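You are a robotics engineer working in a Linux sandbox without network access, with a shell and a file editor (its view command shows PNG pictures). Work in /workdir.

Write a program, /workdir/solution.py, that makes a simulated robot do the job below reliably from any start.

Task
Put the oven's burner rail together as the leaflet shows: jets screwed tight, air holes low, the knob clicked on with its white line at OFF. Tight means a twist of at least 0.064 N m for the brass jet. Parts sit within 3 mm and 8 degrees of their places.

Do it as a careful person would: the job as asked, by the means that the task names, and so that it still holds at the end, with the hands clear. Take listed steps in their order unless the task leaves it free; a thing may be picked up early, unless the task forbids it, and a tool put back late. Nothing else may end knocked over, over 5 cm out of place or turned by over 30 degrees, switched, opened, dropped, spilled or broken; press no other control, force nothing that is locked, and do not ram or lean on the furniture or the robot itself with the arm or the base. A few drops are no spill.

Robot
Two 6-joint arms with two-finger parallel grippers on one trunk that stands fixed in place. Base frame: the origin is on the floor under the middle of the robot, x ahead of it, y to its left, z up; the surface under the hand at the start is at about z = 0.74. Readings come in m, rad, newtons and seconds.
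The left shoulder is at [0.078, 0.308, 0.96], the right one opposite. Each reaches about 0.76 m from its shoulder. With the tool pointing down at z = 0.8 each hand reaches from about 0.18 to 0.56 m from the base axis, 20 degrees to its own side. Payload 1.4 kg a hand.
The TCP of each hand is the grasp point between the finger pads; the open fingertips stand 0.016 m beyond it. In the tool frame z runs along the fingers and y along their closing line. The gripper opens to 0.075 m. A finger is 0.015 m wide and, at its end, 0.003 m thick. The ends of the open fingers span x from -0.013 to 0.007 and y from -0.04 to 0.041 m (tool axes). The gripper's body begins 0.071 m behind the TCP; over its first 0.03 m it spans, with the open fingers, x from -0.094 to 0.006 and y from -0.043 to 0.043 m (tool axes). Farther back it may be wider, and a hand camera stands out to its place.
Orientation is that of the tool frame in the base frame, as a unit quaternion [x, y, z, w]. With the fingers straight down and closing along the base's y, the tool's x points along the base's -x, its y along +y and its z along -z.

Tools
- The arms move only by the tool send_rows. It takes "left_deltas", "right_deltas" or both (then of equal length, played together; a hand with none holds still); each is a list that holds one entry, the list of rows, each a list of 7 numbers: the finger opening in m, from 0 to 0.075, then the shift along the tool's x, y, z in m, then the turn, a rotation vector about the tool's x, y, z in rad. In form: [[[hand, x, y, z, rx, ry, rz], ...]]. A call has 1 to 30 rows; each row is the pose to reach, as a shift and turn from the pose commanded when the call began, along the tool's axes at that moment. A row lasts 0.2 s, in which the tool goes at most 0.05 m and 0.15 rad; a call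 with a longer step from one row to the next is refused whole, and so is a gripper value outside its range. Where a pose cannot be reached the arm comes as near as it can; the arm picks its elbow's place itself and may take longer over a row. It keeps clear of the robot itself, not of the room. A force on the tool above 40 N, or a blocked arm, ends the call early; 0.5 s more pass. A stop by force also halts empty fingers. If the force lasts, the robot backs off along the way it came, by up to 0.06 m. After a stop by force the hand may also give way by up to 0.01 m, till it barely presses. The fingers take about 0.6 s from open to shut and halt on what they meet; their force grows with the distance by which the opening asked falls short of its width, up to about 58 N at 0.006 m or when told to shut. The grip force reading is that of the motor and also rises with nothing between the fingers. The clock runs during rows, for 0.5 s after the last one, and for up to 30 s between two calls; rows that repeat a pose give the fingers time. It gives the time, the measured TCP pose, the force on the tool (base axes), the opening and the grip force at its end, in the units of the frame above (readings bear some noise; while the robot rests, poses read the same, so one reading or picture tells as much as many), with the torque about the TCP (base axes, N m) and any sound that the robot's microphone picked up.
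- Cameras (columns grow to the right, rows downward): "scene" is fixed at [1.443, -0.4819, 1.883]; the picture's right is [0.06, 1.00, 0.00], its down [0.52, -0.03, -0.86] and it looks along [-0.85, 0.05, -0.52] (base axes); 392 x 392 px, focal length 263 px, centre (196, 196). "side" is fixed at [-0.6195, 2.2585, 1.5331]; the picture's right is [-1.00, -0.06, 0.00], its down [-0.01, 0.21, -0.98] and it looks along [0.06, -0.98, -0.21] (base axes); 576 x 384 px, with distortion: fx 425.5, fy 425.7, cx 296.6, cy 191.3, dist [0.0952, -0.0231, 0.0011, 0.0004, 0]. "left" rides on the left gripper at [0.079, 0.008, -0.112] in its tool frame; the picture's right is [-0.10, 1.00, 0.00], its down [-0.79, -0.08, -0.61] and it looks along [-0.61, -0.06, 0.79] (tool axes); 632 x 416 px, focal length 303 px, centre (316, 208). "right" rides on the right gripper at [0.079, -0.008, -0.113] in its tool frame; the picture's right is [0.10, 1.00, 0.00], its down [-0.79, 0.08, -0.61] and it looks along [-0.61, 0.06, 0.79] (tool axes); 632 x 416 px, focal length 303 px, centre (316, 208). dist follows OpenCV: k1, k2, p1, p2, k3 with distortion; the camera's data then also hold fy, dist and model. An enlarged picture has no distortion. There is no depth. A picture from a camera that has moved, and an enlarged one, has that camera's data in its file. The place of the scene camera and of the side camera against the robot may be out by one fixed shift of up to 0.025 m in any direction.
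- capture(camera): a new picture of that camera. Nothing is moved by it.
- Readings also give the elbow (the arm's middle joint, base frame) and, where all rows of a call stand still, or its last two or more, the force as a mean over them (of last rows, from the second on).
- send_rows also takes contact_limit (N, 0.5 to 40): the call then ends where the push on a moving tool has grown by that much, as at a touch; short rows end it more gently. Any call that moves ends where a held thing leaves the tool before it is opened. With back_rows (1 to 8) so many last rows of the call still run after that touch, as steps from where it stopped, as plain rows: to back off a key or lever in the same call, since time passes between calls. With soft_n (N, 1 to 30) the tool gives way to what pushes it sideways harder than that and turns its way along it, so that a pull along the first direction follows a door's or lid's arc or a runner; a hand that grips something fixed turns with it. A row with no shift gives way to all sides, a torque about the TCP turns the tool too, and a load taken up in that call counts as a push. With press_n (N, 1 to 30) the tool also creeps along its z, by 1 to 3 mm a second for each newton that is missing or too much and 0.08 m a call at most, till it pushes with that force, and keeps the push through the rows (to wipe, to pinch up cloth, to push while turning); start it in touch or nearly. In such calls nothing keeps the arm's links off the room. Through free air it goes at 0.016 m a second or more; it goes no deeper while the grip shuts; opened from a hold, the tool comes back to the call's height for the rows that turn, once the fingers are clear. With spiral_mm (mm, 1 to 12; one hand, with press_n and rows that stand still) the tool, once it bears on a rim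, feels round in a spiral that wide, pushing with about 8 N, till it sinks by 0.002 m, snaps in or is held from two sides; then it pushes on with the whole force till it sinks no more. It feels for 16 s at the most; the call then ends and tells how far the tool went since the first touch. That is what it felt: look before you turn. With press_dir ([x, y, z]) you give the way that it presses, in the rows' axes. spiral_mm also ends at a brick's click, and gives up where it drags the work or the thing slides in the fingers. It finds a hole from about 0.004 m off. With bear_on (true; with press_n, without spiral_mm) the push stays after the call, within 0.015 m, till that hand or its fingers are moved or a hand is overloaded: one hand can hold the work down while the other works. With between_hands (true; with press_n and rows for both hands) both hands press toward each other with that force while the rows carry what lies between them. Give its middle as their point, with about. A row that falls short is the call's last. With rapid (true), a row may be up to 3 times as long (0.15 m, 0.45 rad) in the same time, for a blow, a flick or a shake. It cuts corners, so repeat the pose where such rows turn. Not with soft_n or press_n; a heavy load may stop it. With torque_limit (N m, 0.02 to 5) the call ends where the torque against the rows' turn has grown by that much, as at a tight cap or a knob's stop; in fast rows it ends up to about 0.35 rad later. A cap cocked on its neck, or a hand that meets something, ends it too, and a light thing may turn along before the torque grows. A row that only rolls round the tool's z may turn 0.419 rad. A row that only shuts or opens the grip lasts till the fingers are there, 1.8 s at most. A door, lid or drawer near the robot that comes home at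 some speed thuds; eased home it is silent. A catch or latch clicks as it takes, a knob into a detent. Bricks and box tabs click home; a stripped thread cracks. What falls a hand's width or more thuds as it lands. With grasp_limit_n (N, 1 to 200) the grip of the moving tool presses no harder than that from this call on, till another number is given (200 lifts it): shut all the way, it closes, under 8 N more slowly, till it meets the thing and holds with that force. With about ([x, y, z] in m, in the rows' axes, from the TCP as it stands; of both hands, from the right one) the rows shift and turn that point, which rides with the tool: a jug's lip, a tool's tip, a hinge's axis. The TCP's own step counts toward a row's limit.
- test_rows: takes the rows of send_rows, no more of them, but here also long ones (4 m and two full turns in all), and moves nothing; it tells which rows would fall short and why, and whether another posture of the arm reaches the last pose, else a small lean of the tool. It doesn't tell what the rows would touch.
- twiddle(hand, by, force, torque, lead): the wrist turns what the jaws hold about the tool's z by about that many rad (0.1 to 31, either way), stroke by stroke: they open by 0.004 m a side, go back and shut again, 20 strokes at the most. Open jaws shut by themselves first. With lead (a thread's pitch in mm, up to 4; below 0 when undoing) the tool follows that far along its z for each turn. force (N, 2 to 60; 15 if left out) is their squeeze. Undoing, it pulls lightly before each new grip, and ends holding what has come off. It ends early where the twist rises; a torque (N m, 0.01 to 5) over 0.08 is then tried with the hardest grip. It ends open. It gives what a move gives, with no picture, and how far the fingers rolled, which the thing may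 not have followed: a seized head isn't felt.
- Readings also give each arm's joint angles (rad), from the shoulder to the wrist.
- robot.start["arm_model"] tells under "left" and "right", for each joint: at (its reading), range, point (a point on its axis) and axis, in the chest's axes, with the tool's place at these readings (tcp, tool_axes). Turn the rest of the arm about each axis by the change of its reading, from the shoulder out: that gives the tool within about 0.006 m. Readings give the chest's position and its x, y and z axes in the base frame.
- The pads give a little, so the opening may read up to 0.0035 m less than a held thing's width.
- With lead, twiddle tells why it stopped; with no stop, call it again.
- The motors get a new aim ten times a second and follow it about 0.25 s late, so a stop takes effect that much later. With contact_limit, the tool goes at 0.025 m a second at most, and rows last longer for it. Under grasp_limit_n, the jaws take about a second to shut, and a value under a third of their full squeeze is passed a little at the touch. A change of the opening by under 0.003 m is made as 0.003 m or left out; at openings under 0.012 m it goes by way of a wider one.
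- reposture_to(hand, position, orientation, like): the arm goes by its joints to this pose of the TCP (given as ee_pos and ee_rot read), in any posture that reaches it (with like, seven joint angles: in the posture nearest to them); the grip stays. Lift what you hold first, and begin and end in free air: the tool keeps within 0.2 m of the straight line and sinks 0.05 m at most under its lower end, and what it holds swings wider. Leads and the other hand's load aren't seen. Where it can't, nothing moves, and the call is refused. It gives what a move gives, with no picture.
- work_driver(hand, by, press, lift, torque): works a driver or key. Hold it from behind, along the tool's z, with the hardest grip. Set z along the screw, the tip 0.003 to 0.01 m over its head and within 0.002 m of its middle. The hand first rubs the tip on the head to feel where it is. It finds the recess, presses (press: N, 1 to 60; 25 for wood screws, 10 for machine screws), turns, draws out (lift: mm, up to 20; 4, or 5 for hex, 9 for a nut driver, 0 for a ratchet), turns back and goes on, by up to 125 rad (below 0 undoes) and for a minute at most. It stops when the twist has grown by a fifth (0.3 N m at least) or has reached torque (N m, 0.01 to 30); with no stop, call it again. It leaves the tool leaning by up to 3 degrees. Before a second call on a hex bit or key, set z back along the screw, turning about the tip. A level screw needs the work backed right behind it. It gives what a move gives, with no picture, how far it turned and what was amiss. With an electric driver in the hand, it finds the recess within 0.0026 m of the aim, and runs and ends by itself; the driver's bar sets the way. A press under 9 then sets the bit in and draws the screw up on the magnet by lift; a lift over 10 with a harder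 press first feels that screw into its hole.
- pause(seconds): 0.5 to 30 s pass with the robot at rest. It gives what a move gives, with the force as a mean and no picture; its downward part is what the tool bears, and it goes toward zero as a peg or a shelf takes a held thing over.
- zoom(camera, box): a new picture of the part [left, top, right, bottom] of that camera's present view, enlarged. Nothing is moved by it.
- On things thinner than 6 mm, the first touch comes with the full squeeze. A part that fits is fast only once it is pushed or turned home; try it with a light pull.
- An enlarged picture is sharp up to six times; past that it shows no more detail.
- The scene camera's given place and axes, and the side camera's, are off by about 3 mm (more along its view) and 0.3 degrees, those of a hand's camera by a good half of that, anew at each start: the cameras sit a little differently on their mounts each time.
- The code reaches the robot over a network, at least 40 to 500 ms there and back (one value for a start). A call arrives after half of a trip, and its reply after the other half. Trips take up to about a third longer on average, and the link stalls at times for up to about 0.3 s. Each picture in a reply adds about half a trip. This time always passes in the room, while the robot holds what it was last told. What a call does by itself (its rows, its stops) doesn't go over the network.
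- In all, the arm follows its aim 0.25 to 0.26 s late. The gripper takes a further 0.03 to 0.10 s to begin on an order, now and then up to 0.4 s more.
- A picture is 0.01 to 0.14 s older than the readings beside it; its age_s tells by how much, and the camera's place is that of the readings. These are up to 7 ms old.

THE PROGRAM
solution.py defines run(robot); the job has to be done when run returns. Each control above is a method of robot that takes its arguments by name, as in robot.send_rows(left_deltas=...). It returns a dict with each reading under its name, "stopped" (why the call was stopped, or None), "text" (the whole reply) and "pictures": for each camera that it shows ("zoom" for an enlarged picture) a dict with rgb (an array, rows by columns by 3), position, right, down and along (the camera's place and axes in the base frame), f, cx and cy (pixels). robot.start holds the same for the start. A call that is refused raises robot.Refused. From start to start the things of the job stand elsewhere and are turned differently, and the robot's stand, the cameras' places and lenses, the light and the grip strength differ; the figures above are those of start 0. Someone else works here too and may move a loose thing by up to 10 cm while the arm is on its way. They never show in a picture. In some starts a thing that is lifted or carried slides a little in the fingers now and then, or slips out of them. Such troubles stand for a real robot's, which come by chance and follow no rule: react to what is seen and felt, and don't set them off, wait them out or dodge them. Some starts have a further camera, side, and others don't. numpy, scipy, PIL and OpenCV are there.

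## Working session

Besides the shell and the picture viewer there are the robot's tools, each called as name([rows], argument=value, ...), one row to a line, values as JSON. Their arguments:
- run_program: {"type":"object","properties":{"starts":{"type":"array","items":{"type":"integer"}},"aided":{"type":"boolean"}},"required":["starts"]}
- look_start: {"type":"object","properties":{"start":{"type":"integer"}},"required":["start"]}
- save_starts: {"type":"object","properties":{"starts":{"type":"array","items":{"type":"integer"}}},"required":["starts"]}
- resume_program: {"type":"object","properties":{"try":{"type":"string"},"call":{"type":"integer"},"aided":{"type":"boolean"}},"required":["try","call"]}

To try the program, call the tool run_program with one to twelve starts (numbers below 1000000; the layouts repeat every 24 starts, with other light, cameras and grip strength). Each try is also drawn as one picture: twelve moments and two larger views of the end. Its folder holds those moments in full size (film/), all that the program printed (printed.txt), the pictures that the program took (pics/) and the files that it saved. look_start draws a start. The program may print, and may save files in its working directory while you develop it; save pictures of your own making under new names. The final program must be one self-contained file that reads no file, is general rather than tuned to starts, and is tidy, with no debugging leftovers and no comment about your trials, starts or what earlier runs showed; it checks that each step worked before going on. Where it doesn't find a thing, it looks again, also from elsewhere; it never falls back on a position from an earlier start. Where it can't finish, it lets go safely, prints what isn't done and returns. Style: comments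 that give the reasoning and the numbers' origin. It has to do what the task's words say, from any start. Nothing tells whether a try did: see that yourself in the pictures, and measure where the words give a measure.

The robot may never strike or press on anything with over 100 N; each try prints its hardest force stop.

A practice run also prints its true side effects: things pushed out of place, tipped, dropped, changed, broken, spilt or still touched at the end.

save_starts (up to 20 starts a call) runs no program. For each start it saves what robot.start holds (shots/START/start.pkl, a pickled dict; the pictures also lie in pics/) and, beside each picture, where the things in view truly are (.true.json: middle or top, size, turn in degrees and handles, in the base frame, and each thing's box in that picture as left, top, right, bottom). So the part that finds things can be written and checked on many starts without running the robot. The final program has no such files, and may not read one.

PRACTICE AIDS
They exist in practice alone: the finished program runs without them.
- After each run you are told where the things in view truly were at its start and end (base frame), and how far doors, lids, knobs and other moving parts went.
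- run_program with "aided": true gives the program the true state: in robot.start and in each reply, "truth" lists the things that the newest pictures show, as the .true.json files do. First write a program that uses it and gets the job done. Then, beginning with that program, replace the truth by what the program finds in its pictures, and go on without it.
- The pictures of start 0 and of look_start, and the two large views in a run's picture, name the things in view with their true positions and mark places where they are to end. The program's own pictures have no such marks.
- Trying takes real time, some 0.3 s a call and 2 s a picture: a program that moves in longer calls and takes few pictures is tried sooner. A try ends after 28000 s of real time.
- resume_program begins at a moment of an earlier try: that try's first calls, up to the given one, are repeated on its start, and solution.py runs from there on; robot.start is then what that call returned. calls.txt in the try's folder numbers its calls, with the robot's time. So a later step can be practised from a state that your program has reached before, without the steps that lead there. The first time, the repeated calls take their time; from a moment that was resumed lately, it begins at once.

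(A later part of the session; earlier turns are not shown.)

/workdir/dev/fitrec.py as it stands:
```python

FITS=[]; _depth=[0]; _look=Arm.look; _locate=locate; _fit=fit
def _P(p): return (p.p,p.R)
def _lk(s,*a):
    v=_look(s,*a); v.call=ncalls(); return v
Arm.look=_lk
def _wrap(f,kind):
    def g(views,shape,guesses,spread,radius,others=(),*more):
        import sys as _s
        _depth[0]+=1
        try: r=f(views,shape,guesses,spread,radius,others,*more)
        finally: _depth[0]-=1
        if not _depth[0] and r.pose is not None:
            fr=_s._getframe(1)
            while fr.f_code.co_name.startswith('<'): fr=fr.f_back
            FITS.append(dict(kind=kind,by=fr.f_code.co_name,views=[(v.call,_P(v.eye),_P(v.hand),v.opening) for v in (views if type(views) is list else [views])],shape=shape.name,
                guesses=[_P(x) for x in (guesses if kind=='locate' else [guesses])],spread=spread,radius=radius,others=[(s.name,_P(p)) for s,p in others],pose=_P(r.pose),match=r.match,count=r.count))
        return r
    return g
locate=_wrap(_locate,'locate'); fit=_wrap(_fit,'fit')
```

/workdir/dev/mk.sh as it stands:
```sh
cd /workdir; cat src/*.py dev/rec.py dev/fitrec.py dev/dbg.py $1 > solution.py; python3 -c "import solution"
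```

```bash
cd /workdir; tail -n 8 src/c_view.py; head -n 20 src/d_arm.py; cat src/e_world.py src/f_planner.py
```

```text
    peaks = (score > least) & (score == ndimage.maximum_filter(score, 15))
    return u[peaks]


def lying_at(shape, rests, spot):
    """The poses in which a part may rest at a spot: every 10 degrees of heading, where that shows."""
    return [shape.resting(spot, turn(UP * a) @ turn(EY * (np.pi / 2 - rise)) @ turn(UP * spin)) for rise, spin in rests
            for a in ([0] if shape.round and abs(rise) > 1.5 else np.arange(0, 180 if shape in TUBES else 360, 10) * DEG)]


# ---------------------------------------------------------------------------- the arms

JOINTS = [0, 1, 3, 4, 5, 6]      # entry 2 of the seven readings never moves
# Measured on the arm: the joints' springs (N m/rad); how far each joint trails its aim before it
# overcomes its friction, and how far it sags (rad), with the hand 0.3 m and 0.6 m from the shoulder.
STIFFNESS = np.array([80, 80, 80, 10, 10, 10])
PLAY = np.array([[5, 17, 14, 10, 10, 9], [6, 25, 18, 15, 12, 10]]) * 1e-3
SAG = np.array([[0, 2.5, 3.5, -1, 0, 0], [0, 3.3, 6.5, -1, 0, 0]]) * 1e-3
# A shake's first swing, in units of the play. Signs and sizes are such that the TCP stays nearly still.
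SWING = np.array([2.3, 1.85, -2.4, 2.4, 2.3, 2.3])


class Mishap(Exception):
    """A step didn't work out; the job looks again and tries anew."""


def pointing(azimuth, tilt):
    """Hand orientation: fingers tilted from straight down toward the azimuth, with the


# ---------------------------------------------------------------------------- what is where

class Part:
    def __init__(self, shape, pose):
        self.shape, self.pose = shape, pose
        self.seat, self.circled = None, False   # circled: looked at from all sides, as it rests now
        self.votes = int(shape.flip is None)   # how many more views have borne the pose out than its flip

    @property
    def mid(self):
        return self.pose @ self.shape.mid

    def count(self, vote):
        self.votes = int(np.clip(self.votes + vote, -2, 2))


class World:
    """The rail, the parts, and a map of whatever else stands on the table."""

    CELL = 0.01
    CORNER = np.array([0.0, -0.7, TABLE])
    GRID = CORNER + CELL * np.moveaxis(np.mgrid[:95, :155, :34], 0, -1)

    def __init__(self, calibration):
        self.calibration, self.parts = calibration, []
        self.empty = np.zeros(self.GRID.shape[:3], bool)
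        self.clutter = np.ones(self.GRID.shape[:3])   # distance from those other things
        self.table = None   # the hull of where the things first stood, which is table for sure

    @property
    def rail(self):
        return self.calibration.rail

    def things(self, but=None):
        parts = [(part.shape, part.pose) for part in self.parts if part is not but]
        return parts if self.rail is None else [(RAIL, self.rail), *parts]

    def loose(self):
        return [part for part in self.parts if not part.seat]

    def assembly(self):
        """The rail with all that is on it, as one shape."""
        return Rail(Placed(part.shape, part.seat.pose(Pose())) for part in self.parts if part.seat)

    def floor(self, point):
        """Height of what a part at this place lies on: the table or the rail."""
        column = np.r_[point[:2], TABLE] + UP * np.arange(40)[:, None] * MM
        return column[np.flatnonzero(np.r_[True, RAIL.gap(self.rail.inv() @ column[1:]) <= 0])[-1], 2]

    def landing(self, view, u, height):
        """Where a part rests if a pixel shows the point that lies this high (m) in it."""
        for z in TABLE + np.array([38, 28, 9, 0]) * MM:   # bar, valve, plate, table
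            spot = view.on_plane(u, z + height)
            if self.floor(spot) > z - 2 * MM:
                return np.r_[spot[:2], self.floor(spot)]

    def clutter_at(self, X):
        cells = np.clip(np.round((X - self.CORNER) / self.CELL).astype(int), 0, np.array(self.clutter.shape) - 1)
        return self.clutter[tuple(cells.T)]

    def carve(self, views):
        """Where a line of sight ends on wood or on a known thing, it has met nothing else.
        Things stand on the table, so all above such a line is empty as well."""
        low = self.GRID[:, :, :18]
        for view in views:
            masks = colours(view)
            known = np.any([silhouette(view, shape.solids, pose, 7 * MM) for shape, pose in self.things()], axis=0)
            free = ndimage.binary_erosion(ndimage.binary_opening(~(masks["wood"] | known)) == 0, iterations=4) & masks["clear"]
            col, row = np.moveaxis(np.clip(view.pixels(low), 0, view.extent - 1).astype(int), -1, 0)
            self.empty[:, :, :18] |= free[row, col]
        # Only the leaflet behind the rail stands higher than that. It leans back by 35 degrees; 2 cells in 5 allow for 22.
        behind = (self.GRID[:, :, 0, 0] > self.rail.p[0]) & (np.abs(self.GRID[:, :, 0, 1] - self.rail.p[1]) < 0.3)
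        self.empty[:, :, 17] |= ~behind
        for k in range(1, self.empty.shape[2]):
            self.empty[:, :, k] |= self.empty[:, :, k - 1]
            self.empty[1:, :, k] |= self.empty[:-1, :, k] & behind[1:] & (k > 2 and k % 5 in (1, 3))
        # Nearer or farther right than all the things, the table soon ends, and floor would pass for clutter.
        points = np.concatenate([pose @ shape.skin for shape, pose in self.things()])[:, :2]
        inward = (self.GRID[..., :2] > np.minimum(points.min(0), self.rail.p[:2] - (0, 0.25))).all(-1)
        solid = ndimage.binary_opening(~self.empty & inward, np.ones((2, 2, 1)))
        self.table = Delaunay(points)
        self.clutter = (ndimage.distance_transform_edt(~solid) - 0.5) * self.CELL

    def rooms(self, X, needs):
        """How much more room than they need these points have: from the table, the clutter and each thing."""
        rooms = [(X[:, 2] - TABLE - needs).min(), (self.clutter_at(X) - needs).min()]
        for shape, pose in self.things():
            near = (np.linalg.norm(X - pose @ shape.mid, axis=1) < shape.size + 0.04) & (X[:, 2] < pose.p[2] + shape.height + 0.06)
            if near.any():
                rooms.append((shape.gap(pose.inv() @ X[near]) - needs[near]).min())
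        return np.array(rooms)

    def hand_rooms(self, hand, opening, load=None):
        points, needs = hand_skin(round(opening / MM))
        if load is not None:
            points, needs = np.r_[points, load], np.r_[needs, np.zeros(len(load))]
        return self.rooms(hand @ points, needs)

    def bare_spots(self, but=None):
        """Points of the table, and how far each is from any thing."""
        points = self.GRID[::2, ::2, 0].reshape(-1, 3)
        room = self.clutter[::2, ::2, 0].ravel() * (self.table.find_simplex(points[:, :2]) >= 0)
        for shape, pose in self.things(but):
            room = np.minimum(room, shape.gap(pose.inv() @ (points + UP * 8 * MM)))
        return points, room


# ---------------------------------------------------------------------------- choosing poses

AZIMUTHS = np.arange(-180, 180, 15) * DEG
TILTS = np.array([-45, -38, -32, -20, -10, 0, 10, 20, 28, 35, 40, 45, 52, 58]) * DEG
STROKE_STEP = 7 * DEG
SPARE = 18 * MM    # the fingers open this much wider than a part
MOVE = 4.0         # the cost of one more pick and place, against 0 to 1 for a cramped pose


def opening_for(width):
    return min(width + SPARE, 0.075)


def tilt_of(hand):
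    return np.arctan2(-hand.R[2, 0], -hand.R[2, 2])


class Seat:
    """Where a part belongs on the rail. foot: where it rests when put on. guide: how far the stud,
    jet, tube or shaft then reaches into it. home: where it ends, if it is driven on from there."""

    def __init__(self, name, shape, foot, guide, home=None, base=None):
        self.name, self.shape, self.foot, self.guide, self.base = name, shape, foot, guide, base
        self.home = foot if home is None else home
        self.part, self.done, self.misses = None, False, 0

    def pose(self, rail):
        return rail @ Pose(self.home if self.done else self.foot)


class Hold:
    """A part in a hand: its pose in the tool frame, and its width between the fingers."""

    def __init__(self, arm, part, pose, width):
        self.arm, self.part, self.shape, self.width = arm, part, part.shape, width
        self.pose = self.taken = pose   # now, and when the fingers closed

    def key(self):
        """Holds with the same key lead to the same hand poses."""
        axes = self.pose.R[:, 2 if self.shape.round else 1:]
        return (self.arm.side, *np.round(axes.ravel() * 20), *np.round(self.pose.p / (3 * MM)))


class Planner:
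    """Finds hand poses that are in reach and clear of everything, and ranks them by a cost."""

    def __init__(self, world, arms):
        self.world, self.arms = world, arms
        self.troubled = []   # (arm, joint vector) at which something has gone wrong
        self.rested = []     # Parts as they rested before they were only set down again

    def cost(self, arm, hand, opening, rise=0.0):
        """inf for a pose that can't be taken, or can't be reached from rise (m) above."""
        if hand.p[0] < 0.205 or arm.kin.leeway(arm.kin.inverse(hand)) < -0.1:   # nearer, the hand meets the trunk
            return np.inf
        q = arm.joints_for(hand)
        leeway = arm.kin.leeway(q)
        if leeway > 0.05 and rise:
            leeway = min(leeway, arm.kin.leeway(arm.joints_for(hand.shifted(UP * rise))) + 0.02)
        if leeway <= 0.05:
            return np.inf
        rooms = self.world.hand_rooms(hand, opening)
        if rooms.min() < 0:
            return np.inf
        trouble = sum(max(1.5 - 2.5 * np.abs(q - bad).max(), 0) for user, bad in self.troubled if user is arm)
        # At a tilt of 20 degrees the camera sees under what the hand holds, and still looks down on it.
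        return ((np.maximum(1 - rooms / 0.015, 0) ** 2).sum() + max(1 - leeway / 0.25, 0) + trouble
                + 0.5 * abs(tilt_of(hand) - 20 * DEG) + 0.1 * abs(q[5]))

    def allows(self, arm, hand, opening):
        """A looser test, for a pose that was planned and has since been corrected by sight."""
        return arm.kin.leeway(arm.joints_for(hand)) > 0.01 and self.world.hand_rooms(hand, opening)[1:].min() > -2 * MM

    def picks(self, part):
        """(cost, hand pose, Hold) for the ways to pick a part up, cheapest first."""
        shape, pose, best = part.shape, part.pose, {}
        standing, floor = abs(elevation(pose)) > 75 * DEG, max((pose @ shape.skin)[:, 2].min(), TABLE)
        for height, width, across in shape.holds:
            # The closing line is level, and square to the part's axis.
            if standing and across is None:
                azimuths = AZIMUTHS
            elif standing or across is None:
                azimuths = heading(np.cross(pose.R @ across, UP) if standing else pose.R[:, 2]) + np.array([0, np.pi])
            else:
                continue
            for arm, azimuth, tilt in itertools.product(self.arms, azimuths, TILTS):
                R = pointing(azimuth, tilt)
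                hand = Pose(pose @ (UP * height) - R @ PAD, R)
                hand = hand.shifted(UP * max(floor + 3.5 * MM - (hand @ TIPS)[:, 2].min(), 0))
                cost = self.cost(arm, hand, opening_for(width), clearing(hand, part))
                hold = Hold(arm, part, hand.inv() @ pose, width)
                cost += 0.5 * (across is None and not shape.round)   # the knob's skirt is a narrow hold
                if cost < best.get(hold.key(), (np.inf,))[0]:
                    best[hold.key()] = cost, hand, hold
        return sorted(best.values(), key=lambda pick: pick[0])

    def mounting(self, hold, seat):
        """(cost, hand pose) of the best way to put a held part on its seat; inf if there is none."""
        hands = [self.world.rail @ Pose(seat.foot, turn(UP * a)) @ hold.pose.inv() for a in (AZIMUTHS if hold.shape.round else [0])]
        if not -25 * DEG < tilt_of(hands[0]) < 47 * DEG:
            return np.inf, None
        costs = np.array([self.cost(hold.arm, hand, opening_for(hold.width), seat.guide + 0.03) for hand in hands])
        return costs.min(), hands[costs.argmin()]

    def strokes(self, seat):
        """(arm, hand poses of one clockwise stroke about a jet). An upright hand only rolls; where
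        the jet is too far for that, a tilted one swings about it. The longer the stroke the better."""
        best, point = (0, None, None), self.world.rail @ seat.home + UP * 14 * MM
        for arm, tilt in itertools.product(self.arms, np.array([0, 10, 20, 28, 35, 40, 45]) * DEG):
            axes = [pointing(heading(point - arm.kin.base) - k * STROKE_STEP, tilt) for k in range(-22, 23)]
            hands = [Pose(point - R @ PAD, R) for R in axes]
            costs = np.array([self.cost(arm, hand, opening_for(2 * JET.radius), 0.03) for hand in hands])
            for first, steps in itertools.product(range(len(hands)), range(3, 23)):
                merit = steps / (1 + tilt) / (4 + costs[first:first + steps + 1].max())
                if first + steps < len(hands) and merit > best[0]:
                    best = merit, arm, hands[first:first + steps + 1]
        if not best[0]:
            raise Mishap("no room to turn the " + seat.name)
        return best[1:]

    def spots(self, arm, part, seat, near):
        """(cost, point) for roomy places on the table, from where the work can go on."""
        points, room = self.world.bare_spots(part)
        goal = self.world.rail @ seat.foot
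        nearest = min(self.arms, key=lambda other: np.linalg.norm(other.kin.base - goal))
        costs = 2 * np.linalg.norm((points - near)[:, :2], axis=1) + np.maximum(1 - (room - part.shape.size) / 0.06, 0)
        for user in (arm, nearest):
            # Between 0.28 and 0.42 m from the shoulder a hand can tilt both ways.
            costs += 8 * np.maximum(np.abs(np.linalg.norm((points - user.kin.base)[:, :2], axis=1) - 0.35) - 0.07, 0)
        costs[room < part.shape.radius + 0.025] = np.inf
        for _ in range(10):
            k = costs.argmin()
            if np.isfinite(costs[k]):
                yield costs[k], points[k]
            costs[np.linalg.norm(points - points[k], axis=1) < 0.05] = np.inf

    def settings(self, hold, spot):
        """(cost, hand pose, Part as it would then rest) for the ways to set a held part down at a spot.
        One that lies takes a move more to stand up, and half the time another."""
        shape, found = hold.shape, []
        for tilt in TILTS:
            raised = elevation(Pose(R=pointing(0, tilt)) @ hold.pose)
            rest = 90 * DEG if raised > 90 * DEG - shape.lean else 0.0
            if rest or abs(raised - 5 * DEG) < 15 * DEG:
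                for azimuth in AZIMUTHS:
                    pose = shape.resting(spot, pointing(azimuth, tilt) @ hold.pose.R)
                    hand, axis = pose @ hold.pose.inv(), pose.R[:, 2]
                    if (hand @ TIPS)[:, 2].min() < spot[2] + 2 * MM:
                        hand = hand.shifted(UP * (spot[2] + 2 * MM - (hand @ TIPS)[:, 2].min()))
                    cost = self.cost(hold.arm, hand, opening_for(hold.width), 0.04) + 2 * abs(raised - rest)
                    if np.isfinite(cost):
                        fallen = turn(np.cross(axis, UP if rest else level(heading(axis)))) @ pose.R
                        found.append((cost + 1.5 * MOVE * (not rest), hand, Part(shape, shape.resting(spot, fallen))))
        return sorted(found, key=lambda setting: setting[0])

    def goes_on(self, part, seat):
        """Whether the next move could mount this part or, if it lies, stand it up."""
        for _, _, hold in self.picks(part):
            if elevation(part.pose) > 75 * DEG:
                if np.isfinite(self.mounting(hold, seat)[0]):
                    return True
            elif any(elevation(then.pose) > 75 * DEG for _, _, then in self.settings(hold, np.r_[part.mid[:2], TABLE])):
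                return True
        return False

    def setting(self, hold, seat, near, bound=np.inf, known=None):
        """(cost, hand pose, resting Part) of the best way to set a held part down, if it is below bound."""
        best, known = (bound, None, None), {} if known is None else known
        for spot_cost, spot in self.spots(hold.arm, hold.part, seat, near):
            if MOVE + spot_cost >= best[0]:
                break
            for cost, hand, then in self.settings(hold, spot):
                cost += MOVE + spot_cost
                if cost >= best[0]:
                    break
                axes = then.pose.R[:, 2 if hold.shape.round else 1:]
                key = (*spot, *np.round(axes.ravel() * 3))
                if key not in known:
                    known[key] = self.goes_on(then, seat)
                # To put a part back as it has rested before would lead round in circles.
                repeats = sum(part.shape is then.shape and np.linalg.norm(part.mid - then.mid) < 0.04
                              and part.pose.R[:, 2] @ then.pose.R[:, 2] > 0.8 for part in (*self.rested, hold.part))
                cost += MOVE * (repeats + (not known[key]))
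                if cost < best[0]:
                    best = cost, hand, then
        return best

    def plan(self, parts, seat):
        """(hand pose, Hold) for picking up the part that is easiest to bring on toward a seat."""
        picks = sorted((pick for part in parts for pick in self.picks(part)), key=lambda pick: pick[0])
        best, chosen, known = np.inf, None, {}
        for direct in (True, False):
            for cost, hand, hold in picks:
                if cost + MOVE * (not direct) < best:
                    self.world.parts.remove(hold.part)
                    cost += (self.mounting(hold, seat) if direct else self.setting(hold, seat, hold.part.mid, best - cost, known))[0]
                    self.world.parts.append(hold.part)
                    if cost < best - 1e-6:
                        best, chosen = cost, (hand, hold)
        return chosen

    def lookouts(self, point, distance):
        """(arm, hand pose) from which a point shows beside the fingers, each from another side."""
        used = []
        for arm in sorted(self.arms, key=lambda arm: np.linalg.norm(arm.kin.base - point)):
            for azimuth in heading(point - arm.kin.base) + np.array([0, 50, -50, 100, -100, 30, -30]) * DEG:
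                axes = (pointing(azimuth, tilt * DEG) for tilt in (10, 20, 0, 30, -15, 40))
                hands = (Pose(point - R[:, 2] * distance, R) for R in axes)
                clear = (h for h in hands if np.isfinite(self.cost(arm, h, 0.075)) and self.world.hand_rooms(h, 0.075).min() > 0.012)
                if all(abs(wrap(azimuth - other)) > 25 * DEG for other in used) and (hand := next(clear, None)):
                    used.append(azimuth)
                    yield arm, hand

    def route(self, arm, goal, load=None):
        """Joint vectors to a pose: up, across as low as leaves 15 mm to spare, and down."""
        start, opening, best = arm.pose, max(arm.grip, arm.opening), (-np.inf, None)
        ends = min(self.world.hand_rooms(pose, opening, load).min() for pose in (start, goal))
        lowest = min(start.p[2], goal.p[2])
        if load is None and np.linalg.norm(start.p - goal.p) > 0.08:
            lowest = max(lowest, TABLE + 0.11)   # clear of a long tube, should someone have moved one
        for height in np.arange(lowest, TABLE + 0.31, 0.02):
            first, last = raised(arm, start, height), raised(arm, goal, height)
            try:
                up, down, qb = arm.straight(first, 0.025), arm.straight(goal, 0.025, last), arm.reach(last)
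            except Mishap:
                continue
            qa = up[-1]
            # Rows of 0.1 rad keep the hand under 0.04 m a row.
            across = list(np.linspace(qa, qb, 2 + int(max(np.abs(qb - qa).max() / 0.11, np.linalg.norm(last.p - first.p) / 0.03))))
            least = [min(self.world.hand_rooms(arm.pose_at(q), opening, load).min() for q in leg) for leg in (across, up + down)]
            spare = min(least[0] - 0.015, least[1] - min(ends, 0.008) + 0.004)
            if spare > best[0]:
                best = spare, up + across + across[-1:] + down
            if spare >= 0:
                break
        if best[0] < -0.015:
            raise Mishap("no clear way for the hand")
        return best[1]


def clearing(hand, part):
    """How far above its hold a hand must be for its fingertips to clear the part."""
    return max((part.pose @ part.shape.skin)[:, 2].max() + 0.012 - (hand @ TIPS)[:, 2].min(), 0.025)


def raised(arm, pose, height):
    """A pose lifted to a height, and drawn toward the shoulder if it is out of reach up there."""
    if height <= pose.p[2]:
        return pose
    pose = pose.shifted(UP * (height - pose.p[2]))
    inward = level(heading(arm.kin.base - pose.p))
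    poses = (pose.shifted(inward * d) for d in (0, 0.01, 0.02, 0.035, 0.05, 0.07, 0.1, -0.02, -0.05))
    return next((p for p in poses if arm.kin.leeway(arm.joints_for(p)) > 0.04), pose)
```

```bash
cd /workdir; cat src/g_scout.py
```

```text
# ---------------------------------------------------------------------------- finding things

GOOD = 0.5   # a thing that is there matches by 0.6 to 0.9, a wrong one by 0.4 at the most
RESTING = spread_of(np.array([12, 12, 4]), np.array([1.5, 1.5, 5]))


class Scout:
    """Keeps the world up to date from the pictures of a hand that stands still."""

    def __init__(self, world):
        self.world, self.calibration = world, world.calibration
        self.trail = {}   # where a part of each shape was last seen before it went missing

    def missing(self):
        return [shape for shape, count in KIT.items() if sum(part.shape is shape for part in self.world.parts) < count]

    def forget(self, part):
        self.trail[part.shape] = part.mid
        if part in self.world.parts:
            self.world.parts.remove(part)

    def find_rail(self, view, shape):
        """The rail from scratch: the long yellow patch gives its line, the outline tells which way round."""
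        fits = [Fit(None)]
        for u in blobs(view, "brass", [], (0.1, 0.3)):
            X = view.on_plane(u, TABLE + 0.03)
            along = heading(np.linalg.eigh(np.cov(X.T))[1][:, -1])
            for flip in (0, np.pi):
                axes = [turn(UP * (along + flip + a)) for a in np.arange(-12, 13, 3) * DEG]
                guesses = [Pose(X.mean(0) - R @ (0, 0.03, 0.03), R) for R in axes]
                fits.append(locate(view, shape, guesses, spread_of(np.array([40, 40, 12]), 3.5), 0.08))
        return best_of(fits)

    def place_rail(self, arm, views, shape, others):
        """The rail near where the calibration expects it, which is trusted two thirds as far as it says."""
        rail, spread = self.world.rail, 1.5 ** 2 * self.calibration.expect(arm)[1]
        shift, swing = np.sqrt(spread.diagonal()[:3].sum()), np.sqrt(spread[5, 5])
        guesses = [rail.nudged(np.r_[0, 0, 0, 0, 0, a * swing]) for a in (0, -0.7, 0.7, -1.4, 1.4)]
        starts = search(views[0], shape, guesses, spread, np.clip(2 * shift, 0.02, 0.06), others)[:2]
        return best_of(fit(views, shape, rail, spread, reach * MM, others, start) for start, reach in ((rail, 4), *((s, 6) for s in starts)))

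    def sight_rail(self, arm, views, held=()):
        """The rail's pose as these views show it, or None. From an ample view the calibration
        learns, which moves the hand's true pose; the views and the result are moved along."""
        shape, others = self.world.assembly(), [*((part.shape, part.pose) for part in self.world.loose()), *held]
        seen, rail = Fit(None), self.world.rail
        # A tilted hand may see no more than the bar's end: enough to place a part, too little to learn from.
        ample = rail is None or len(views[0].outline(shape, rail, others)[0]) * 7 * views[0].pixel_size(rail.p) > 0.4
        if rail is not None and (ample or len(views) > 1):
            seen = self.place_rail(arm, views, shape, others)
        if ample and seen.match < GOOD:
            seen = best_of([seen, self.find_rail(views[0], shape)])
        DEBUG('rail', seen)
        if not ample or seen.match < GOOD:
            return seen.pose if seen.match > 0.8 * GOOD else None
        seen = fit(views, shape, seen.pose, spread_of(10, 3), 1.5 * MM, others)   # free of what was expected
        before = arm.pose
        self.calibration.observe(arm, seen)
        change = arm.pose @ before.inv()
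        for view in views:
            view.eye, view.hand = change @ view.eye, change @ view.hand
        for part in self.world.parts:
            if part.seat:
                part.pose = part.seat.pose(self.world.rail)
        return change @ seen.pose

    def read_mark(self, view, part):
        """The outline doesn't tell where a tube's air holes or the knob's white line are; the mark does."""
        part.count(mark_vote(view, part.shape, part.pose))
        DEBUG('vote', part, part.votes)
        if part.votes < 0:
            part.pose, part.votes = part.pose @ part.shape.flip, -part.votes

    def check(self, arm, part, view=None):
        """Whether a resting part is still about where it was; its pose is measured anew. Without
        a view, or if that leaves a doubt, an enlarged picture decides."""
        close = view is None
        view = view or arm.look(part.mid, part.shape.size + 0.02)
        turns = [0] if part.shape.round and abs(elevation(part.pose)) > 75 * DEG else [0, -8, 8, -16, 16]
        guesses = [part.pose.swung(UP * a * DEG, part.mid) for a in turns]
        found = locate(view, part.shape, guesses, RESTING, 0.02, self.world.things(part))
        DEBUG('check', part, found, close)
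        if found.match < GOOD:
            return not close and self.check(arm, part)
        part.pose = found.pose
        if close:
            self.read_mark(view, part)
        return True

    def identify(self, view, guesses):
        """Add the part that matches best, given lists of guesses by shape, if it is a missing one."""
        fits = [(locate(view, shape, poses, RESTING, 0.02, self.world.things()), shape) for shape, poses in guesses]
        found, shape = max(fits, key=lambda entry: entry[0].match * (entry[0].count > 25))
        part = Part(shape, found.pose)
        DEBUG('identify', part, found)
        # The same thing is seen up to 25 mm apart from two sides.
        twin = any(other.shape is shape and np.linalg.norm(other.mid - part.mid) < 0.025 for other in self.world.parts)
        if found.match > GOOD and shape in self.missing() and not twin:
            self.world.parts.append(part)
            self.read_mark(view, part)

    def examine(self, arm, view, u, shapes, height, fallen):
        """Take a close look at what a pixel shows, if that may be a missing part of one of these shapes."""
        guesses = []
        for shape in shapes:
            spot = self.world.landing(view, u, height or shape.height)
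            guesses += [(shape, lying_at(shape, [rest], spot)) for rest in (shape.rests if fallen or shape is JET else shape.rests[:1])]
        # What lies within the clutter is out of reach, or else only pictured on the leaflet.
        if set(shapes) & set(self.missing()) and self.world.clutter_at(spot + UP * 0.02) > 0:
            self.identify(arm.look(guesses[0][1][0] @ shapes[0].mid, shapes[0].size + 0.025), guesses)

    def discover(self, arm, view, thorough):
        """Look for the missing parts in a whole picture. If thorough, they may have fallen over."""
        for u in mouths(view, self.world.things(), 0.8 if thorough else 0.9):
            self.examine(arm, view, u, TUBES, None, False)
        for colour, shapes, least in (("red", [KNOB], 18), ("brass", [SMALL_HEAD, JET], 10), ("grey", [LARGE_HEAD], 40)):
            for u in blobs(view, colour, self.world.things(), (least * MM, 85 * MM)):
                self.examine(arm, view, u.mean(0), shapes, 0.015, thorough)
        # What colour doesn't show, a tube on its side or brass on the yellow bar, is sought by its outline alone.
        for shape in self.missing() if thorough else []:
            last = self.trail.get(shape)
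            spots = [] if last is None else [np.r_[last[:2] + 0.07 * np.array(way), TABLE] for way in ((0, 0), (1, 1), (1, -1), (-1, 1), (-1, -1))]
            for spot in [*spots, *self.world.rail @ STUDS]:
                if shape in self.missing() and view.open_to(spot[None]).all():
                    found = locate(view, shape, lying_at(shape, shape.rests[:2], spot), spread_of(np.array([50, 50, 8]), 4), 0.05, self.world.things())
                    if found.match > 0.7 * GOOD:
                        mid = found.pose @ shape.mid
                        self.examine(arm, view, view.pixels(mid), [shape], mid[2] - (found.pose @ shape.skin)[:, 2].min(), True)

    def scan(self, arm, thorough=False):
        """Bring all that a whole picture shows up to date; gives that picture."""
        view = arm.look()
        self.sight_rail(arm, [view])
        if arm.side in self.calibration.sighted:
            for part in self.world.loose():
                skin = part.pose @ part.shape.skin
                if np.linalg.norm(part.mid - view.eye.p) < 0.36 and view.open_to(skin, self.world.things(part)).mean() > 0.85:
                    if not self.check(arm, part, view):
                        self.forget(part)
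            self.discover(arm, view, thorough)
        return view

    def measure_hold(self, view, hold):
        """Measure how a part lies in the fingers. One picture hardly tells its distance, but it can
        only have slid up or down, or pivoted about the closing line, since it was taken."""
        slide = np.r_[UP * 4 * MM, 0, 0, 0]
        pivot = np.r_[view.hand.R @ np.cross(EY, hold.taken.p - PAD), view.hand.R @ EY] * 5 * DEG
        spread = spread_of(np.array([1, 2, 1]), 1, view.hand.R) + np.outer(slide, slide) + np.outer(pivot, pivot)
        fits = {a: locate(view, hold.shape, [view.hand @ hold.taken.swung(EY * a * DEG, PAD)], spread, 0.013)
                for a in (0, -8, 8, -16, 16, -26, 26)}
        # Reflections on a short part can mimic a pivot, so one has to match clearly better.
        found = fits[max(fits, key=lambda a: fits[a].match - 0.005 * abs(a))]
        DEBUG('hold', hold, view.hand.inv() @ found.pose, found)
        if found.match < 0.8 * GOOD:
            raise Mishap(f"the {hold.shape.name} doesn't show in the fingers")
        hold.pose = view.hand.inv() @ found.pose
        hold.part.count(mark_vote(view, hold.shape, found.pose))

    def measure_seat(self, arm, seat, hold=None):
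        """The pose that a part has when put on its seat, as seen from here; gives the close view too."""
        top = self.world.rail @ seat.foot + UP * seat.guide
        far = np.linalg.norm(arm.pose @ hold.pose @ hold.shape.mid - top) if hold else 0
        focus = (top + arm.pose @ hold.pose @ hold.shape.mid) / 2 if hold else self.world.rail @ (seat.foot + seat.shape.mid)
        views, held = [arm.look(), arm.look(focus, seat.shape.size + far / 2 + 0.008)], []
        if hold:
            self.measure_hold(views[1], hold)
            held = [(hold.shape, arm.pose @ hold.pose)]
        rail = self.sight_rail(arm, views, held)
        if rail is None:
            raise Mishap("the rail doesn't show")
        held = [(hold.shape, arm.pose @ hold.pose)] if hold else []
        target = rail @ Pose(seat.foot)
        if seat.base:
            # What the part goes onto is measured itself: a tube has play on its jet, and its mouth is far above the rail.
            base = seat.base.pose(rail)
            others = [*held, *self.world.things(seat.base.part)[1:]]
            found = fit(views[::-1], seat.base.shape, base, spread_of(0.7, 0.7), 2 * MM, others)
            DEBUG('base', found, base)
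            if found.match > 0.7 * GOOD:
                target = Pose(found.pose @ (base.inv() @ target.p), target.R)
        return target, views[1]
```

```bash
cd /workdir; cat src/h_job.py; cat dev/dbg.py dev/s.sh
```

```text
# ---------------------------------------------------------------------------- the job

# Hand poses as (x, y, z, azimuth, tilt). From the surveys the two cameras cover all the table in reach.
PARK = {"left": (0.23, 0.50, 0.97, 0, 0), "right": (0.27, -0.42, 0.97, 0, 0)}
SURVEY = {"left": [(0.41, 0.26, 0.96, 0, 0.22), (0.47, 0.36, 0.96, 0, 0.35), (0.34, 0.33, 0.96, 0, 0.1), (0.26, 0.3, 0.96, 0, 0), PARK["left"]],
          "right": [(0.41, -0.05, 0.96, 0.15, 0.22), (0.45, -0.14, 0.96, 0.15, 0.35), (0.34, -0.08, 0.96, 0.15, 0.1), (0.26, -0.08, 0.96, 0.15, 0)]}
CARRY_GRIP = 40     # N
SCREW_GRIP = 38     # N; the pads then slip on a jet at 0.2 to 0.6 N m, which its thread bears
TWIST = 0.15        # N m beyond the wrist's friction: over twice the 0.064 that counts as tight
THREAD = 3.8 * MM   # how far a jet sinks in its three turns
SOCKET = 12 * MM    # how far a tube reaches into a burner head
MISSES = 3          # after so many vain visits to its seat, a part is set down and taken anew
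PATIENCE = 30       # steps for one seat; it takes 2 to 7 when all goes well


class Job:
    def __init__(self, robot):
        self.robot, self.world = robot, World(Calibration())
        self.arms = [Arm(robot, side, self.world.calibration) for side in ("left", "right")]
        self.planner, self.scout = Planner(self.world, self.arms), Scout(self.world)
        self.hold, self.parked, self.views, self.bound_for = None, set(), [], None
        places = zip(("first", "middle", "last"), STUDS, (LONG_TUBE, SHORT_TUBE, LONG_TUBE), (LARGE_HEAD, SMALL_HEAD, LARGE_HEAD))
        jets, tubes, heads = [], [], []
        for place, stud, tube, head in places:
            jets.append(Seat(place + " jet", JET, stud + UP * THREAD, 9 * MM - THREAD, home=stud))
            tubes.append(Seat(place + " mixer tube", tube, stud, JET.height, base=jets[-1]))
            heads.append(Seat(place + " burner head", head, stud + UP * (tube.height - SOCKET), SOCKET, base=tubes[-1]))
        self.seats = [*jets, *tubes, *heads, Seat("knob", KNOB, SHAFT + UP * 7 * MM, 5.3 * MM, home=SHAFT + UP * 0.6 * MM)]

    # ------------------------------------------------------------------------ getting about

    def travel(self, arm, goal):
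        """Take a hand to a pose, once the other one is out of the way."""
        for other in self.arms:
            if other is not arm:
                self.park(other)
        self.parked.discard(arm)
        self.bound_for = arm, arm.reach(goal)
        load = self.hold.pose @ self.hold.shape.skin if self.hold else None
        arm.follow(self.planner.route(arm, goal, load))

    def park(self, arm):
        if arm not in self.parked:
            *place, azimuth, tilt = PARK[arm.side]
            arm.follow(self.planner.route(arm, Pose(place, pointing(azimuth, tilt))))
            self.parked.add(arm)

    def rise(self, arm, height):
        arm.follow(arm.straight(raised(arm, arm.pose, arm.pose.p[2] + height), 0.015))

    def survey(self, thorough=False):
        for arm in self.arms:
            for *place, azimuth, tilt in SURVEY[arm.side]:
                arm.grip = 0.075
                self.travel(arm, Pose(place, pointing(azimuth, tilt)))
                view = self.scout.scan(arm, thorough)
                if arm.side in self.world.calibration.sighted:
                    self.views.append(view)
                if thorough and not self.scout.missing():
                    return

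    def look_around(self, point, distance):
        """Take a hand to one place after another from which a point shows."""
        for arm, hand in self.planner.lookouts(point, distance):
            arm.grip = 0.075
            self.travel(arm, hand)
            yield arm

    def find_all(self):
        """Look for what is missing: round where it was last seen, then over the whole table."""
        for shape in self.scout.missing():
            if shape in self.scout.trail and shape in self.scout.missing():
                for arm in self.look_around(np.r_[self.scout.trail[shape][:2], TABLE], 0.17):
                    self.scout.scan(arm, True)
                    if shape not in self.scout.missing():
                        break
        if self.scout.missing():
            self.survey(True)
        if self.scout.missing():
            raise Mishap("not found: " + ", ".join(shape.name for shape in self.scout.missing()))

    # ------------------------------------------------------------------------ handling a part

    def fetch(self, seat):
        """Pick up a part for a seat or, if none can be got at, the part that stands nearest to one."""
        self.find_all()
        loose = self.world.loose()
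        wanted = [part for part in loose if part.shape is seat.shape]
        plan = self.planner.plan(wanted, seat)
        apart = {part: min(np.linalg.norm(part.mid - other.mid) for other in wanted) for part in loose if part not in wanted}
        for part in sorted(apart, key=apart.get):
            if plan is None and apart[part] < 0.12:
                plan = self.planner.plan([part], self.seat_for(part.shape))
        if plan is None:
            for part in wanted:   # perhaps it isn't lying as it seemed to
                self.scout.forget(part)
            raise Mishap(f"no hand can get at the {seat.shape.name}")
        DEBUG('plan', plan[1], plan[0])
        part = plan[1].part
        if part.votes or part.circled or part.shape is KNOB and elevation(part.pose) < 75 * DEG:
            return self.pick(*plan)
        # Which way round it is decides how to take it. If no side tells, a look in the fingers or at another spot will.
        part.circled = True
        for arm in itertools.islice(self.look_around(part.mid, 0.1), 4):
            if not self.scout.check(arm, part):
                return self.scout.forget(part)
            if part.votes:
                return

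    def seat_for(self, shape):
        return next(seat for seat in self.seats if seat.shape is shape and not seat.part)

    def pick(self, hand, hold):
        """Grasp a part and lift it; but if the look from above it spoils the plan, leave it."""
        arm, part, planned = hold.arm, hold.part, hold.part.pose
        arm.grip = opening_for(hold.width)
        above = clearing(hand, part)
        self.travel(arm, raised(arm, hand, hand.p[2] + above + 0.035))
        self.scout.scan(arm)
        for close in (False, True):
            if close:
                arm.settle(hand.shifted(UP * above))
                if not self.scout.check(arm, part):
                    self.scout.forget(part)
            # The hand follows the part's shift and its turn about the upright.
            shift, turned = part.mid - planned @ part.shape.mid, part.pose.minus(planned)[3:]
            hand, planned = hand.swung(UP * turned[2], part.mid - shift).shifted(shift), part.pose
            changed = part not in self.world.parts or np.linalg.norm(shift) > 0.02 or np.linalg.norm(turned) > 30 * DEG
            if changed or not self.planner.allows(arm, hand, arm.grip):
                return DEBUG('replan', shift, turned)
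        arm.settle(hand, 2.5 * MM, 2.2 * MM)
        hold.pose = hold.taken = arm.pose.inv() @ part.pose
        self.world.parts.remove(part)
        self.hold = hold
        arm.set_grip(0, CARRY_GRIP)
        DEBUG('grip', arm)
        if abs(arm.opening - hold.width) > 5 * MM:
            self.let_go(part.pose)
            raise Mishap(f"the fingers didn't close on the {part.shape.name} as planned")
        arm.load = part.shape.weight
        self.rise(arm, 0.025)

    def let_go(self, pose):
        """Open the fingers on a part that will rest at this pose, and lift them clear."""
        arm, part = self.hold.arm, self.hold.part
        part.pose, part.circled, width, self.hold = pose, False, self.hold.width, None
        self.world.parts.append(part)
        arm.load = 0.0
        arm.set_grip(opening_for(width))
        self.rise(arm, clearing(arm.pose, part) + 0.01)
        return part

    def set_down(self):
        """Put the held part on the table so that it can be taken up in a better way."""
        hold, arm, seat = self.hold, self.hold.arm, self.seat_for(self.hold.shape)
        _, hand, then = self.planner.setting(hold, seat, arm.pose.p)
        if hand is None:
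            raise Mishap(f"no place to set the {hold.shape.name} down")
        DEBUG('set', hand, then)
        self.travel(arm, hand.shifted(UP * 0.03))
        arm.settle(hand.shifted(UP * 0.02))
        planned = hand @ hold.pose
        self.scout.measure_hold(arm.look(arm.pose @ hold.pose @ hold.shape.mid, hold.shape.size + 0.012), hold)
        # If it has pivoted in the fingers, the hand makes up for that as far as it can.
        better = planned @ hold.pose.inv()
        hand = better if self.planner.allows(arm, better, opening_for(hold.width)) else hand
        lowest = min((hand @ hold.pose @ hold.shape.skin)[:, 2].min(), (hand @ TIPS)[:, 2].min())
        arm.press([(hand.shifted(UP * (TABLE + gap * MM - lowest)), push) for gap, push in ((12, 0), (4, 0), (-1, 0.5))])
        DEBUG('at', arm, hand)
        self.planner.rested.append(Part(hold.shape, hold.part.pose))
        part = self.let_go(then.pose)
        seat.misses = 0
        if not self.scout.check(arm, part):
            self.scout.forget(part)

    def mount(self, seat, hand):
        """Lower the held part onto its seat by sight, and let go once it is seen to be on."""
        hold, arm = self.hold, self.hold.arm
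        spin = Pose(R=self.world.rail.R.T @ hand.R @ hold.pose.R)
        self.travel(arm, hand.shifted(UP * (seat.guide + 0.025)))
        for gap in (0.022, 0.007):
            arm.settle(hand.shifted(UP * (seat.guide + gap)))
            target, _ = self.scout.measure_seat(arm, seat, hold)
            hand = target @ spin @ hold.pose.inv()
            if np.linalg.norm((hand.p - arm.pose.p)[:2]) > 0.025 or not self.planner.allows(arm, hand, opening_for(hold.width)):
                raise Mishap(f"the way to the {seat.name}'s seat has changed")
        if hold.part.votes <= 0:
            seat.misses = MISSES
            raise Mishap(f"the {seat.name} may be the wrong way round")
        seat.misses += 1
        for _ in range(3):
            arm.settle(hand.shifted(UP * (seat.guide + 0.005)), 1.2 * MM)
            # Down into the chamfer, then a light push, and only then the rest of the way.
            arm.press([(hand.shifted(UP * (seat.guide * share + gap * MM)), push)
                       for share, gap, push in ((1, 1, 0), (1, -2, 0), (1, -2, 1.5), (1, -2, 3), (0.5, -1, 3), (0, 0, 3))])
            DEBUG('at', arm, hand)
            target, _ = self.scout.measure_seat(arm, seat, hold)
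            hand = target @ spin @ hold.pose.inv()
            off = (arm.pose @ hold.pose).p - target.p
            DEBUG('seated', seat, off)
            if off[2] < min(0.55 * seat.guide, 6 * MM) and np.hypot(*off[:2]) < 3 * MM:
                break
            if not self.planner.allows(arm, hand, opening_for(hold.width)):
                raise Mishap(f"the {seat.name} has slipped in the fingers")
            self.rise(arm, max(seat.guide - off[2], 0) + 0.006)
        else:
            raise Mishap(f"the {seat.name} didn't go on")
        if seat.shape is KNOB:
            # It may be on without a click having been heard, so whatever happens it is let go, not pulled at.
            with contextlib.suppress(Mishap):
                self.click_on(hand)
        seat.done = seat.shape is not JET
        seat.part, hold.part.seat = hold.part, seat
        self.let_go(seat.pose(self.world.rail))
        self.confirm(seat, arm)

    def click_on(self, hand):
        """The knob's spring clip takes at 18 to 28 N; the push grows until it does."""
        arm, arm.snapped = self.hold.arm, False
        for force in (18, 24, 30, 34):
            if not arm.snapped:
                arm.press([(hand, force * share) for share in (0.4, 0.8, 1)])
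                DEBUG('at', arm, hand)

    def standing(self, seat, arm):
        """Where a seat's part is put on, and how far above that it is; None unless it sits squarely there."""
        try:
            target, view = self.scout.measure_seat(arm, seat)
        except Mishap:
            return None
        spread = spread_of(np.array([2, 2, 4]), np.array([3, 3, 4]))
        found = locate(view, seat.shape, [target], spread, 0.012, self.world.things(seat.part)[1:])
        DEBUG('standing', seat, found, target)
        off = found.pose.minus(target)
        seat.part.count(mark_vote(view, seat.shape, found.pose))
        highest = (seat.home - seat.foot)[2] * seat.done + (2.5 if seat.shape is JET or seat.shape is KNOB else 3.5) * MM
        square = np.hypot(*off[:2]) < 3 * MM and off[2] < highest and np.hypot(*off[3:5]) < 8 * DEG
        return (target.p, off[2]) if found.match > 0.8 * GOOD and square and seat.part.votes > 0 else None

    def confirm(self, seat, arm=None):
        """Make sure that a seat's part sits right. It counts as loose again only if three views agree."""
        arms = itertools.chain([arm] if arm else [], self.look_around(seat.part.mid, 0.1))
        for arm in itertools.islice(arms, 3):
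            if seen := self.standing(seat, arm):
                return seen
        part, seat.part, seat.done = seat.part, None, False
        part.seat = None
        if not arm or not self.scout.check(arm, part):
            self.scout.forget(part)
        raise Mishap(f"the {seat.name} doesn't sit right")

    def aligned(self, seat, arm, hands):
        """Hand poses about a jet, corrected by sight. The arm's error differs along the stroke,
        so the jet is measured from both ends and the middle."""
        marks, sights = [len(hands) - 1, len(hands) // 2, 0], []
        for k in marks:
            self.travel(arm, hands[k].shifted(UP * 0.025))
            seen = self.standing(seat, arm)
            if not seen:
                self.confirm(seat)
                raise Mishap(f"the {seat.name} doesn't show from where it is to be turned")
            sights.append((arm.q, arm.pose.inv() @ seen[0]))
        errors = [arm.pose_at(q) @ point - self.world.rail @ seat.foot for q, point in sights]
        DEBUG('errors', errors)
        shifts = np.vander(np.arange(len(hands)), 3) @ np.polyfit(marks, errors, 2)
        return [hand.shifted(shift) for hand, shift in zip(hands, shifts)]

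    def screw(self, seat):
        """Turn a jet stroke by stroke until it stops one stroke and, gripped anew, the next at its start."""
        arm, hands = self.planner.strokes(seat)
        DEBUG('strokes', arm, hands)
        arm.grip = opening = opening_for(2 * JET.radius)
        hands = self.aligned(seat, arm, hands)
        forth, start = [arm.reach(hand) for hand in hands], hands[0]
        trim, stopped, tight = np.zeros(3), False, False
        # The thread takes three turns; five allow for strokes that slip.
        for _ in range(int(5 * 2 * np.pi / STROKE_STEP / (len(hands) - 1)) + 2):
            off = arm.pose.p - start.p
            if np.hypot(*off[:2]) > 4.5 * MM or abs(off[2]) > 3.5 * MM:
                arm.settle(start, 3 * MM, 3 * MM)
            arm.set_grip(0, SCREW_GRIP)
            DEBUG('stroke0', arm, start)
            if abs(arm.opening - 2 * JET.radius) > 4 * MM:
                arm.set_grip(opening)
                break
            # Unless it bears down, the wandering arm may lift the jet off before the thread has caught.
            before, stopped = stopped, arm.follow(forth[1:], push=2.5, torque_limit=TWIST)
            reached = np.argmin(np.linalg.norm(forth - arm.q, axis=1))
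            DEBUG('stroke1', arm, hands[reached], stopped, int(reached))
            arm.set_grip(opening)
            if tight := before and stopped and reached <= 3:
                break
            # The way back is a little higher. It ends about as far off each time, so that is allowed for.
            arm.follow([arm.reach(hands[k].shifted(trim * (1 - k / (reached + 1)) + UP * min(1.5 * k, 5) * MM))
                        for k in range(reached, -1, -1)])
            trim = np.clip(trim + 0.6 * (start.p - arm.pose.p), -8 * MM, 8 * MM)
        self.rise(arm, 0.03)
        _, height = self.confirm(seat, arm)
        if not tight or height > -0.4 * THREAD:
            raise Mishap(f"the {seat.name} isn't down and tight")
        seat.done = True

    # ------------------------------------------------------------------------ the whole

    def step(self, seat):
        if self.hold:
            cost, hand = self.planner.mounting(self.hold, seat) if self.hold.shape is seat.shape else (np.inf, None)
            return self.mount(seat, hand) if np.isfinite(cost) and seat.misses < MISSES and not seat.part else self.set_down()
        return self.screw(seat) if seat.part else self.fetch(seat)

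    def recover(self):
        """After a mishap: shun its pose, note a part that has left the fingers, and get the hands clear."""
        if self.bound_for:
            self.planner.troubled.append(self.bound_for)
        if self.hold and self.hold.arm.opening < self.hold.width - 5 * MM:
            self.hold.part.pose = self.hold.arm.pose @ self.hold.pose
            self.scout.forget(self.hold.part)
            self.hold.arm.load, self.hold = 0.0, None
        for arm in self.arms:
            if arm not in self.parked:
                with contextlib.suppress(Mishap):
                    if not self.hold and arm.grip == 0:
                        arm.set_grip(min(arm.opening + SPARE, 0.075))
                    self.rise(arm, float(np.clip(TABLE + 0.2 - arm.pose.p[2], 0, 0.035)))

    def take_stock(self):
        self.survey()
        self.find_all()
        self.world.carve(self.views)

    def inspect(self):
        """See that the finished rail is whole. A head at its height vouches for the tube under it."""
        for seat in self.seats[-4:]:
            try:
                self.confirm(seat)
            except Mishap:
                if seat.base and not seat.part:
                    self.confirm(seat.base)
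                raise

    def run(self):
        """Take the next open step until none is left. Gives the last mishap if one step fails too often."""
        tries, inspected = collections.Counter(), False
        while not inspected:
            seat = next((seat for seat in self.seats if not seat.done), None)
            tries[seat] += 1
            try:
                if self.world.table is None:
                    self.take_stock()
                elif seat:
                    self.step(seat)
                else:
                    self.inspect()
                    inspected = True
                if tries[seat] > PATIENCE and not inspected:
                    raise Mishap("no way was found")
            except Mishap as mishap:
                DEBUG('mishap', mishap)
                self.recover()
                if tries[seat] > PATIENCE:
                    return mishap
        return None

    def withdraw(self):
        """Put down what is still held, and take both hands out of the way."""
        with contextlib.suppress(Mishap):
            if self.hold:
                self.set_down()
        with contextlib.suppress(Mishap):
            if self.hold:   # with no better place for it, it is lowered onto whatever lies below
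                arm, pose = self.hold.arm, self.hold.arm.pose @ self.hold.pose
                drop = (pose @ self.hold.shape.skin)[:, 2].min() - self.world.floor(pose.p)
                arm.follow(arm.straight(arm.pose.shifted(-UP * drop)), contact_limit=10)
        with contextlib.suppress(Mishap):
            if self.hold:
                self.let_go(self.hold.arm.pose @ self.hold.pose)
        for arm in self.arms:
            with contextlib.suppress(Mishap):
                self.park(arm)


def run(robot):
    job = Job(robot)
    trouble = job.run()
    job.withdraw()
    if trouble:
        undone = ", ".join(seat.name for seat in job.seats if not seat.done) or "the last look over the rail"
        print(f"Stopped: {trouble}. Not done: {undone}.")
    else:
        print("The burner rail is put together.")

import time as _time, traceback as _tb
class Halt(Exception): pass
def STOP(): raise Halt()
OUT=[]; _t0=_time.time()
def sn(shape): return ''.join(w[:2] for w in shape.name.split())
def mm(v): return np.round(np.asarray(v)*1e3,1).tolist()
def e6(e): return '%s %s'%(mm(e[:3]),np.round(np.degrees(e[3:]),1).tolist())
def hp(h): return '%s az%.0f t%.0f'%(mm(h.p),np.degrees(heading(-np.cross(h.R[:,1],-UP))),tilt_of(h)/DEG)
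def tru(shape,mid):
    T=[t for l in LOG[-3:] if l[2] for t in l[2].get('truth',[]) if t['name']==shape.name]
    if not T: return ''
    t=min(T,key=lambda t:np.linalg.norm(t['centre']-mid)); return 'true%s y%.0f t%.0f'%(mm(t['centre']),t['yaw'],t.get('tilt',-1))
def extra(r): return [l for l in r['text'].split('\n') if l and not l.startswith(('left_','right_','chest','time','stops so far')) and 'joints allow' not in l]
def DEBUG(k,*a):
    if k=='rail': s='%.2f n%d'%(a[0].match,a[0].count)
    elif k=='vote': s='%s %d'%(sn(a[0].shape),a[1])
    elif k in('check','identify'):
        m=a[1].pose@a[0].shape.mid; s='%s %.2f n%d %s el%.0f %s %s'%(sn(a[0].shape),a[1].match,a[1].count,mm(m),elevation(a[1].pose)/DEG,a[2:] or '',tru(a[0].shape,m))
    elif k=='hold': s='%.2f change %s at %s'%(a[2].match,e6(a[1].minus(a[0].pose)),mm(a[1].p))
    elif k=='base': s='%.2f %s'%(a[0].match,e6(a[0].pose.minus(a[1])))
    elif k=='plan': s='%s %s %s w%.0f'%(a[0].arm.side,sn(a[0].shape),hp(a[1]),a[0].width*1e3)
    elif k in('at','stroke0','stroke1'): s='%s F%s T%s op%.1f %s %s'%(e6(a[0].pose.minus(a[1])),a[0].force.tolist(),a[0].reply[a[0].side+'_torque'],a[0].opening*1e3,a[2:] or '',extra(a[0].reply) or '')
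    elif k=='settle':
        A=a[0]; J=A.kin.forward(a[2])[1]; g=-J[2]/STIFFNESS; e=A.kin.inverse(A.read)-a[2]+A.trim
        s='%s w%.2f op%.0f'%(mm(A.pose.p-a[1].p),A.load+g@e/(g@g),A.opening*1e3)
    elif k=='grip': s='%.1f %s'%(a[0].opening*1e3,a[0].reply[a[0].side+'_gripper_force'])
    elif k=='set': s='%s el%.0f'%(hp(a[0]),elevation(a[1].pose)/DEG)
    elif k=='seated': s='%s %s'%(a[0].name,mm(a[1]))
    elif k=='standing': s='%s %.2f %s %s'%(a[0].name,a[1].match,e6(a[1].pose.minus(a[2])),tru(a[0].shape,a[1].pose.p))
    elif k=='strokes': s='%s %s .. %s'%(a[0].side,hp(a[1][0]),hp(a[1][-1]))
    elif k=='errors': s=str(mm(a[0]))
    else: s=' '.join(map(str,a))
    t=next((l[2]['time'] for l in LOG[::-1] if l[2] and 'time' in l[2]),0)
    OUT.append('%d %.0fs %s %s'%(ncalls(),t,k,s.replace(', ',',')))
    if k=='mishap':
        DEBUG.n+=1
        if DEBUG.n>MAXMISHAPS: STOP()
DEBUG.n=0; MAXMISHAPS=9
_run=run
def run(robot):
    robot=Rec(robot)
    try: main(robot)
    except Halt: print('halt at',ncalls())
    except Exception: OUT.append(_tb.format_exc()); print('CRASH',_tb.format_exc()[-300:])
    finally:
        dump(); _pk.dump(FITS,open('fits.pkl','wb')); open('dbg.txt','w').write('\n'.join(OUT)+'\n'); print('mishaps',DEBUG.n,'wall %.0f'%(_time.time()-_t0))
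def main(robot): _run(robot)
class Live(BaseException): pass
def upto(robot):
    """replays the job as far as the log goes and hands it over"""
    job=Job(robot); real=robot._r
    class Trap:
        def __getattr__(s,n):
            def g(**kw): raise Live()
            return g
    robot._r=Trap()
    try: job.run()
    except Live: pass
    robot._r=real; OUT.clear(); return job
# overview: plans, mishaps, replans, sets
for r in "$@"; do echo "== $r"; grep -E ' (plan|mishap|replan|set|strokes) |Error|Traceback' /workdir/runs/$r/dbg.txt | awk '{n=$1; $1="";$2=""; if($0==l){c++}else{if(c)printf " x%d",c+1; printf "\n%s%s",n,substr($0,2,100); c=0}; l=$0} END{print ""}' | sed -e 's/\.[0-9]//g' -e 's/left/L/' -e 's/right/R/' | tail -${T:-40}; done
```

```bash
cd /workdir; ls replay.txt 2>/dev/null; sh dev/mk.sh
```

```text
(no output)
```

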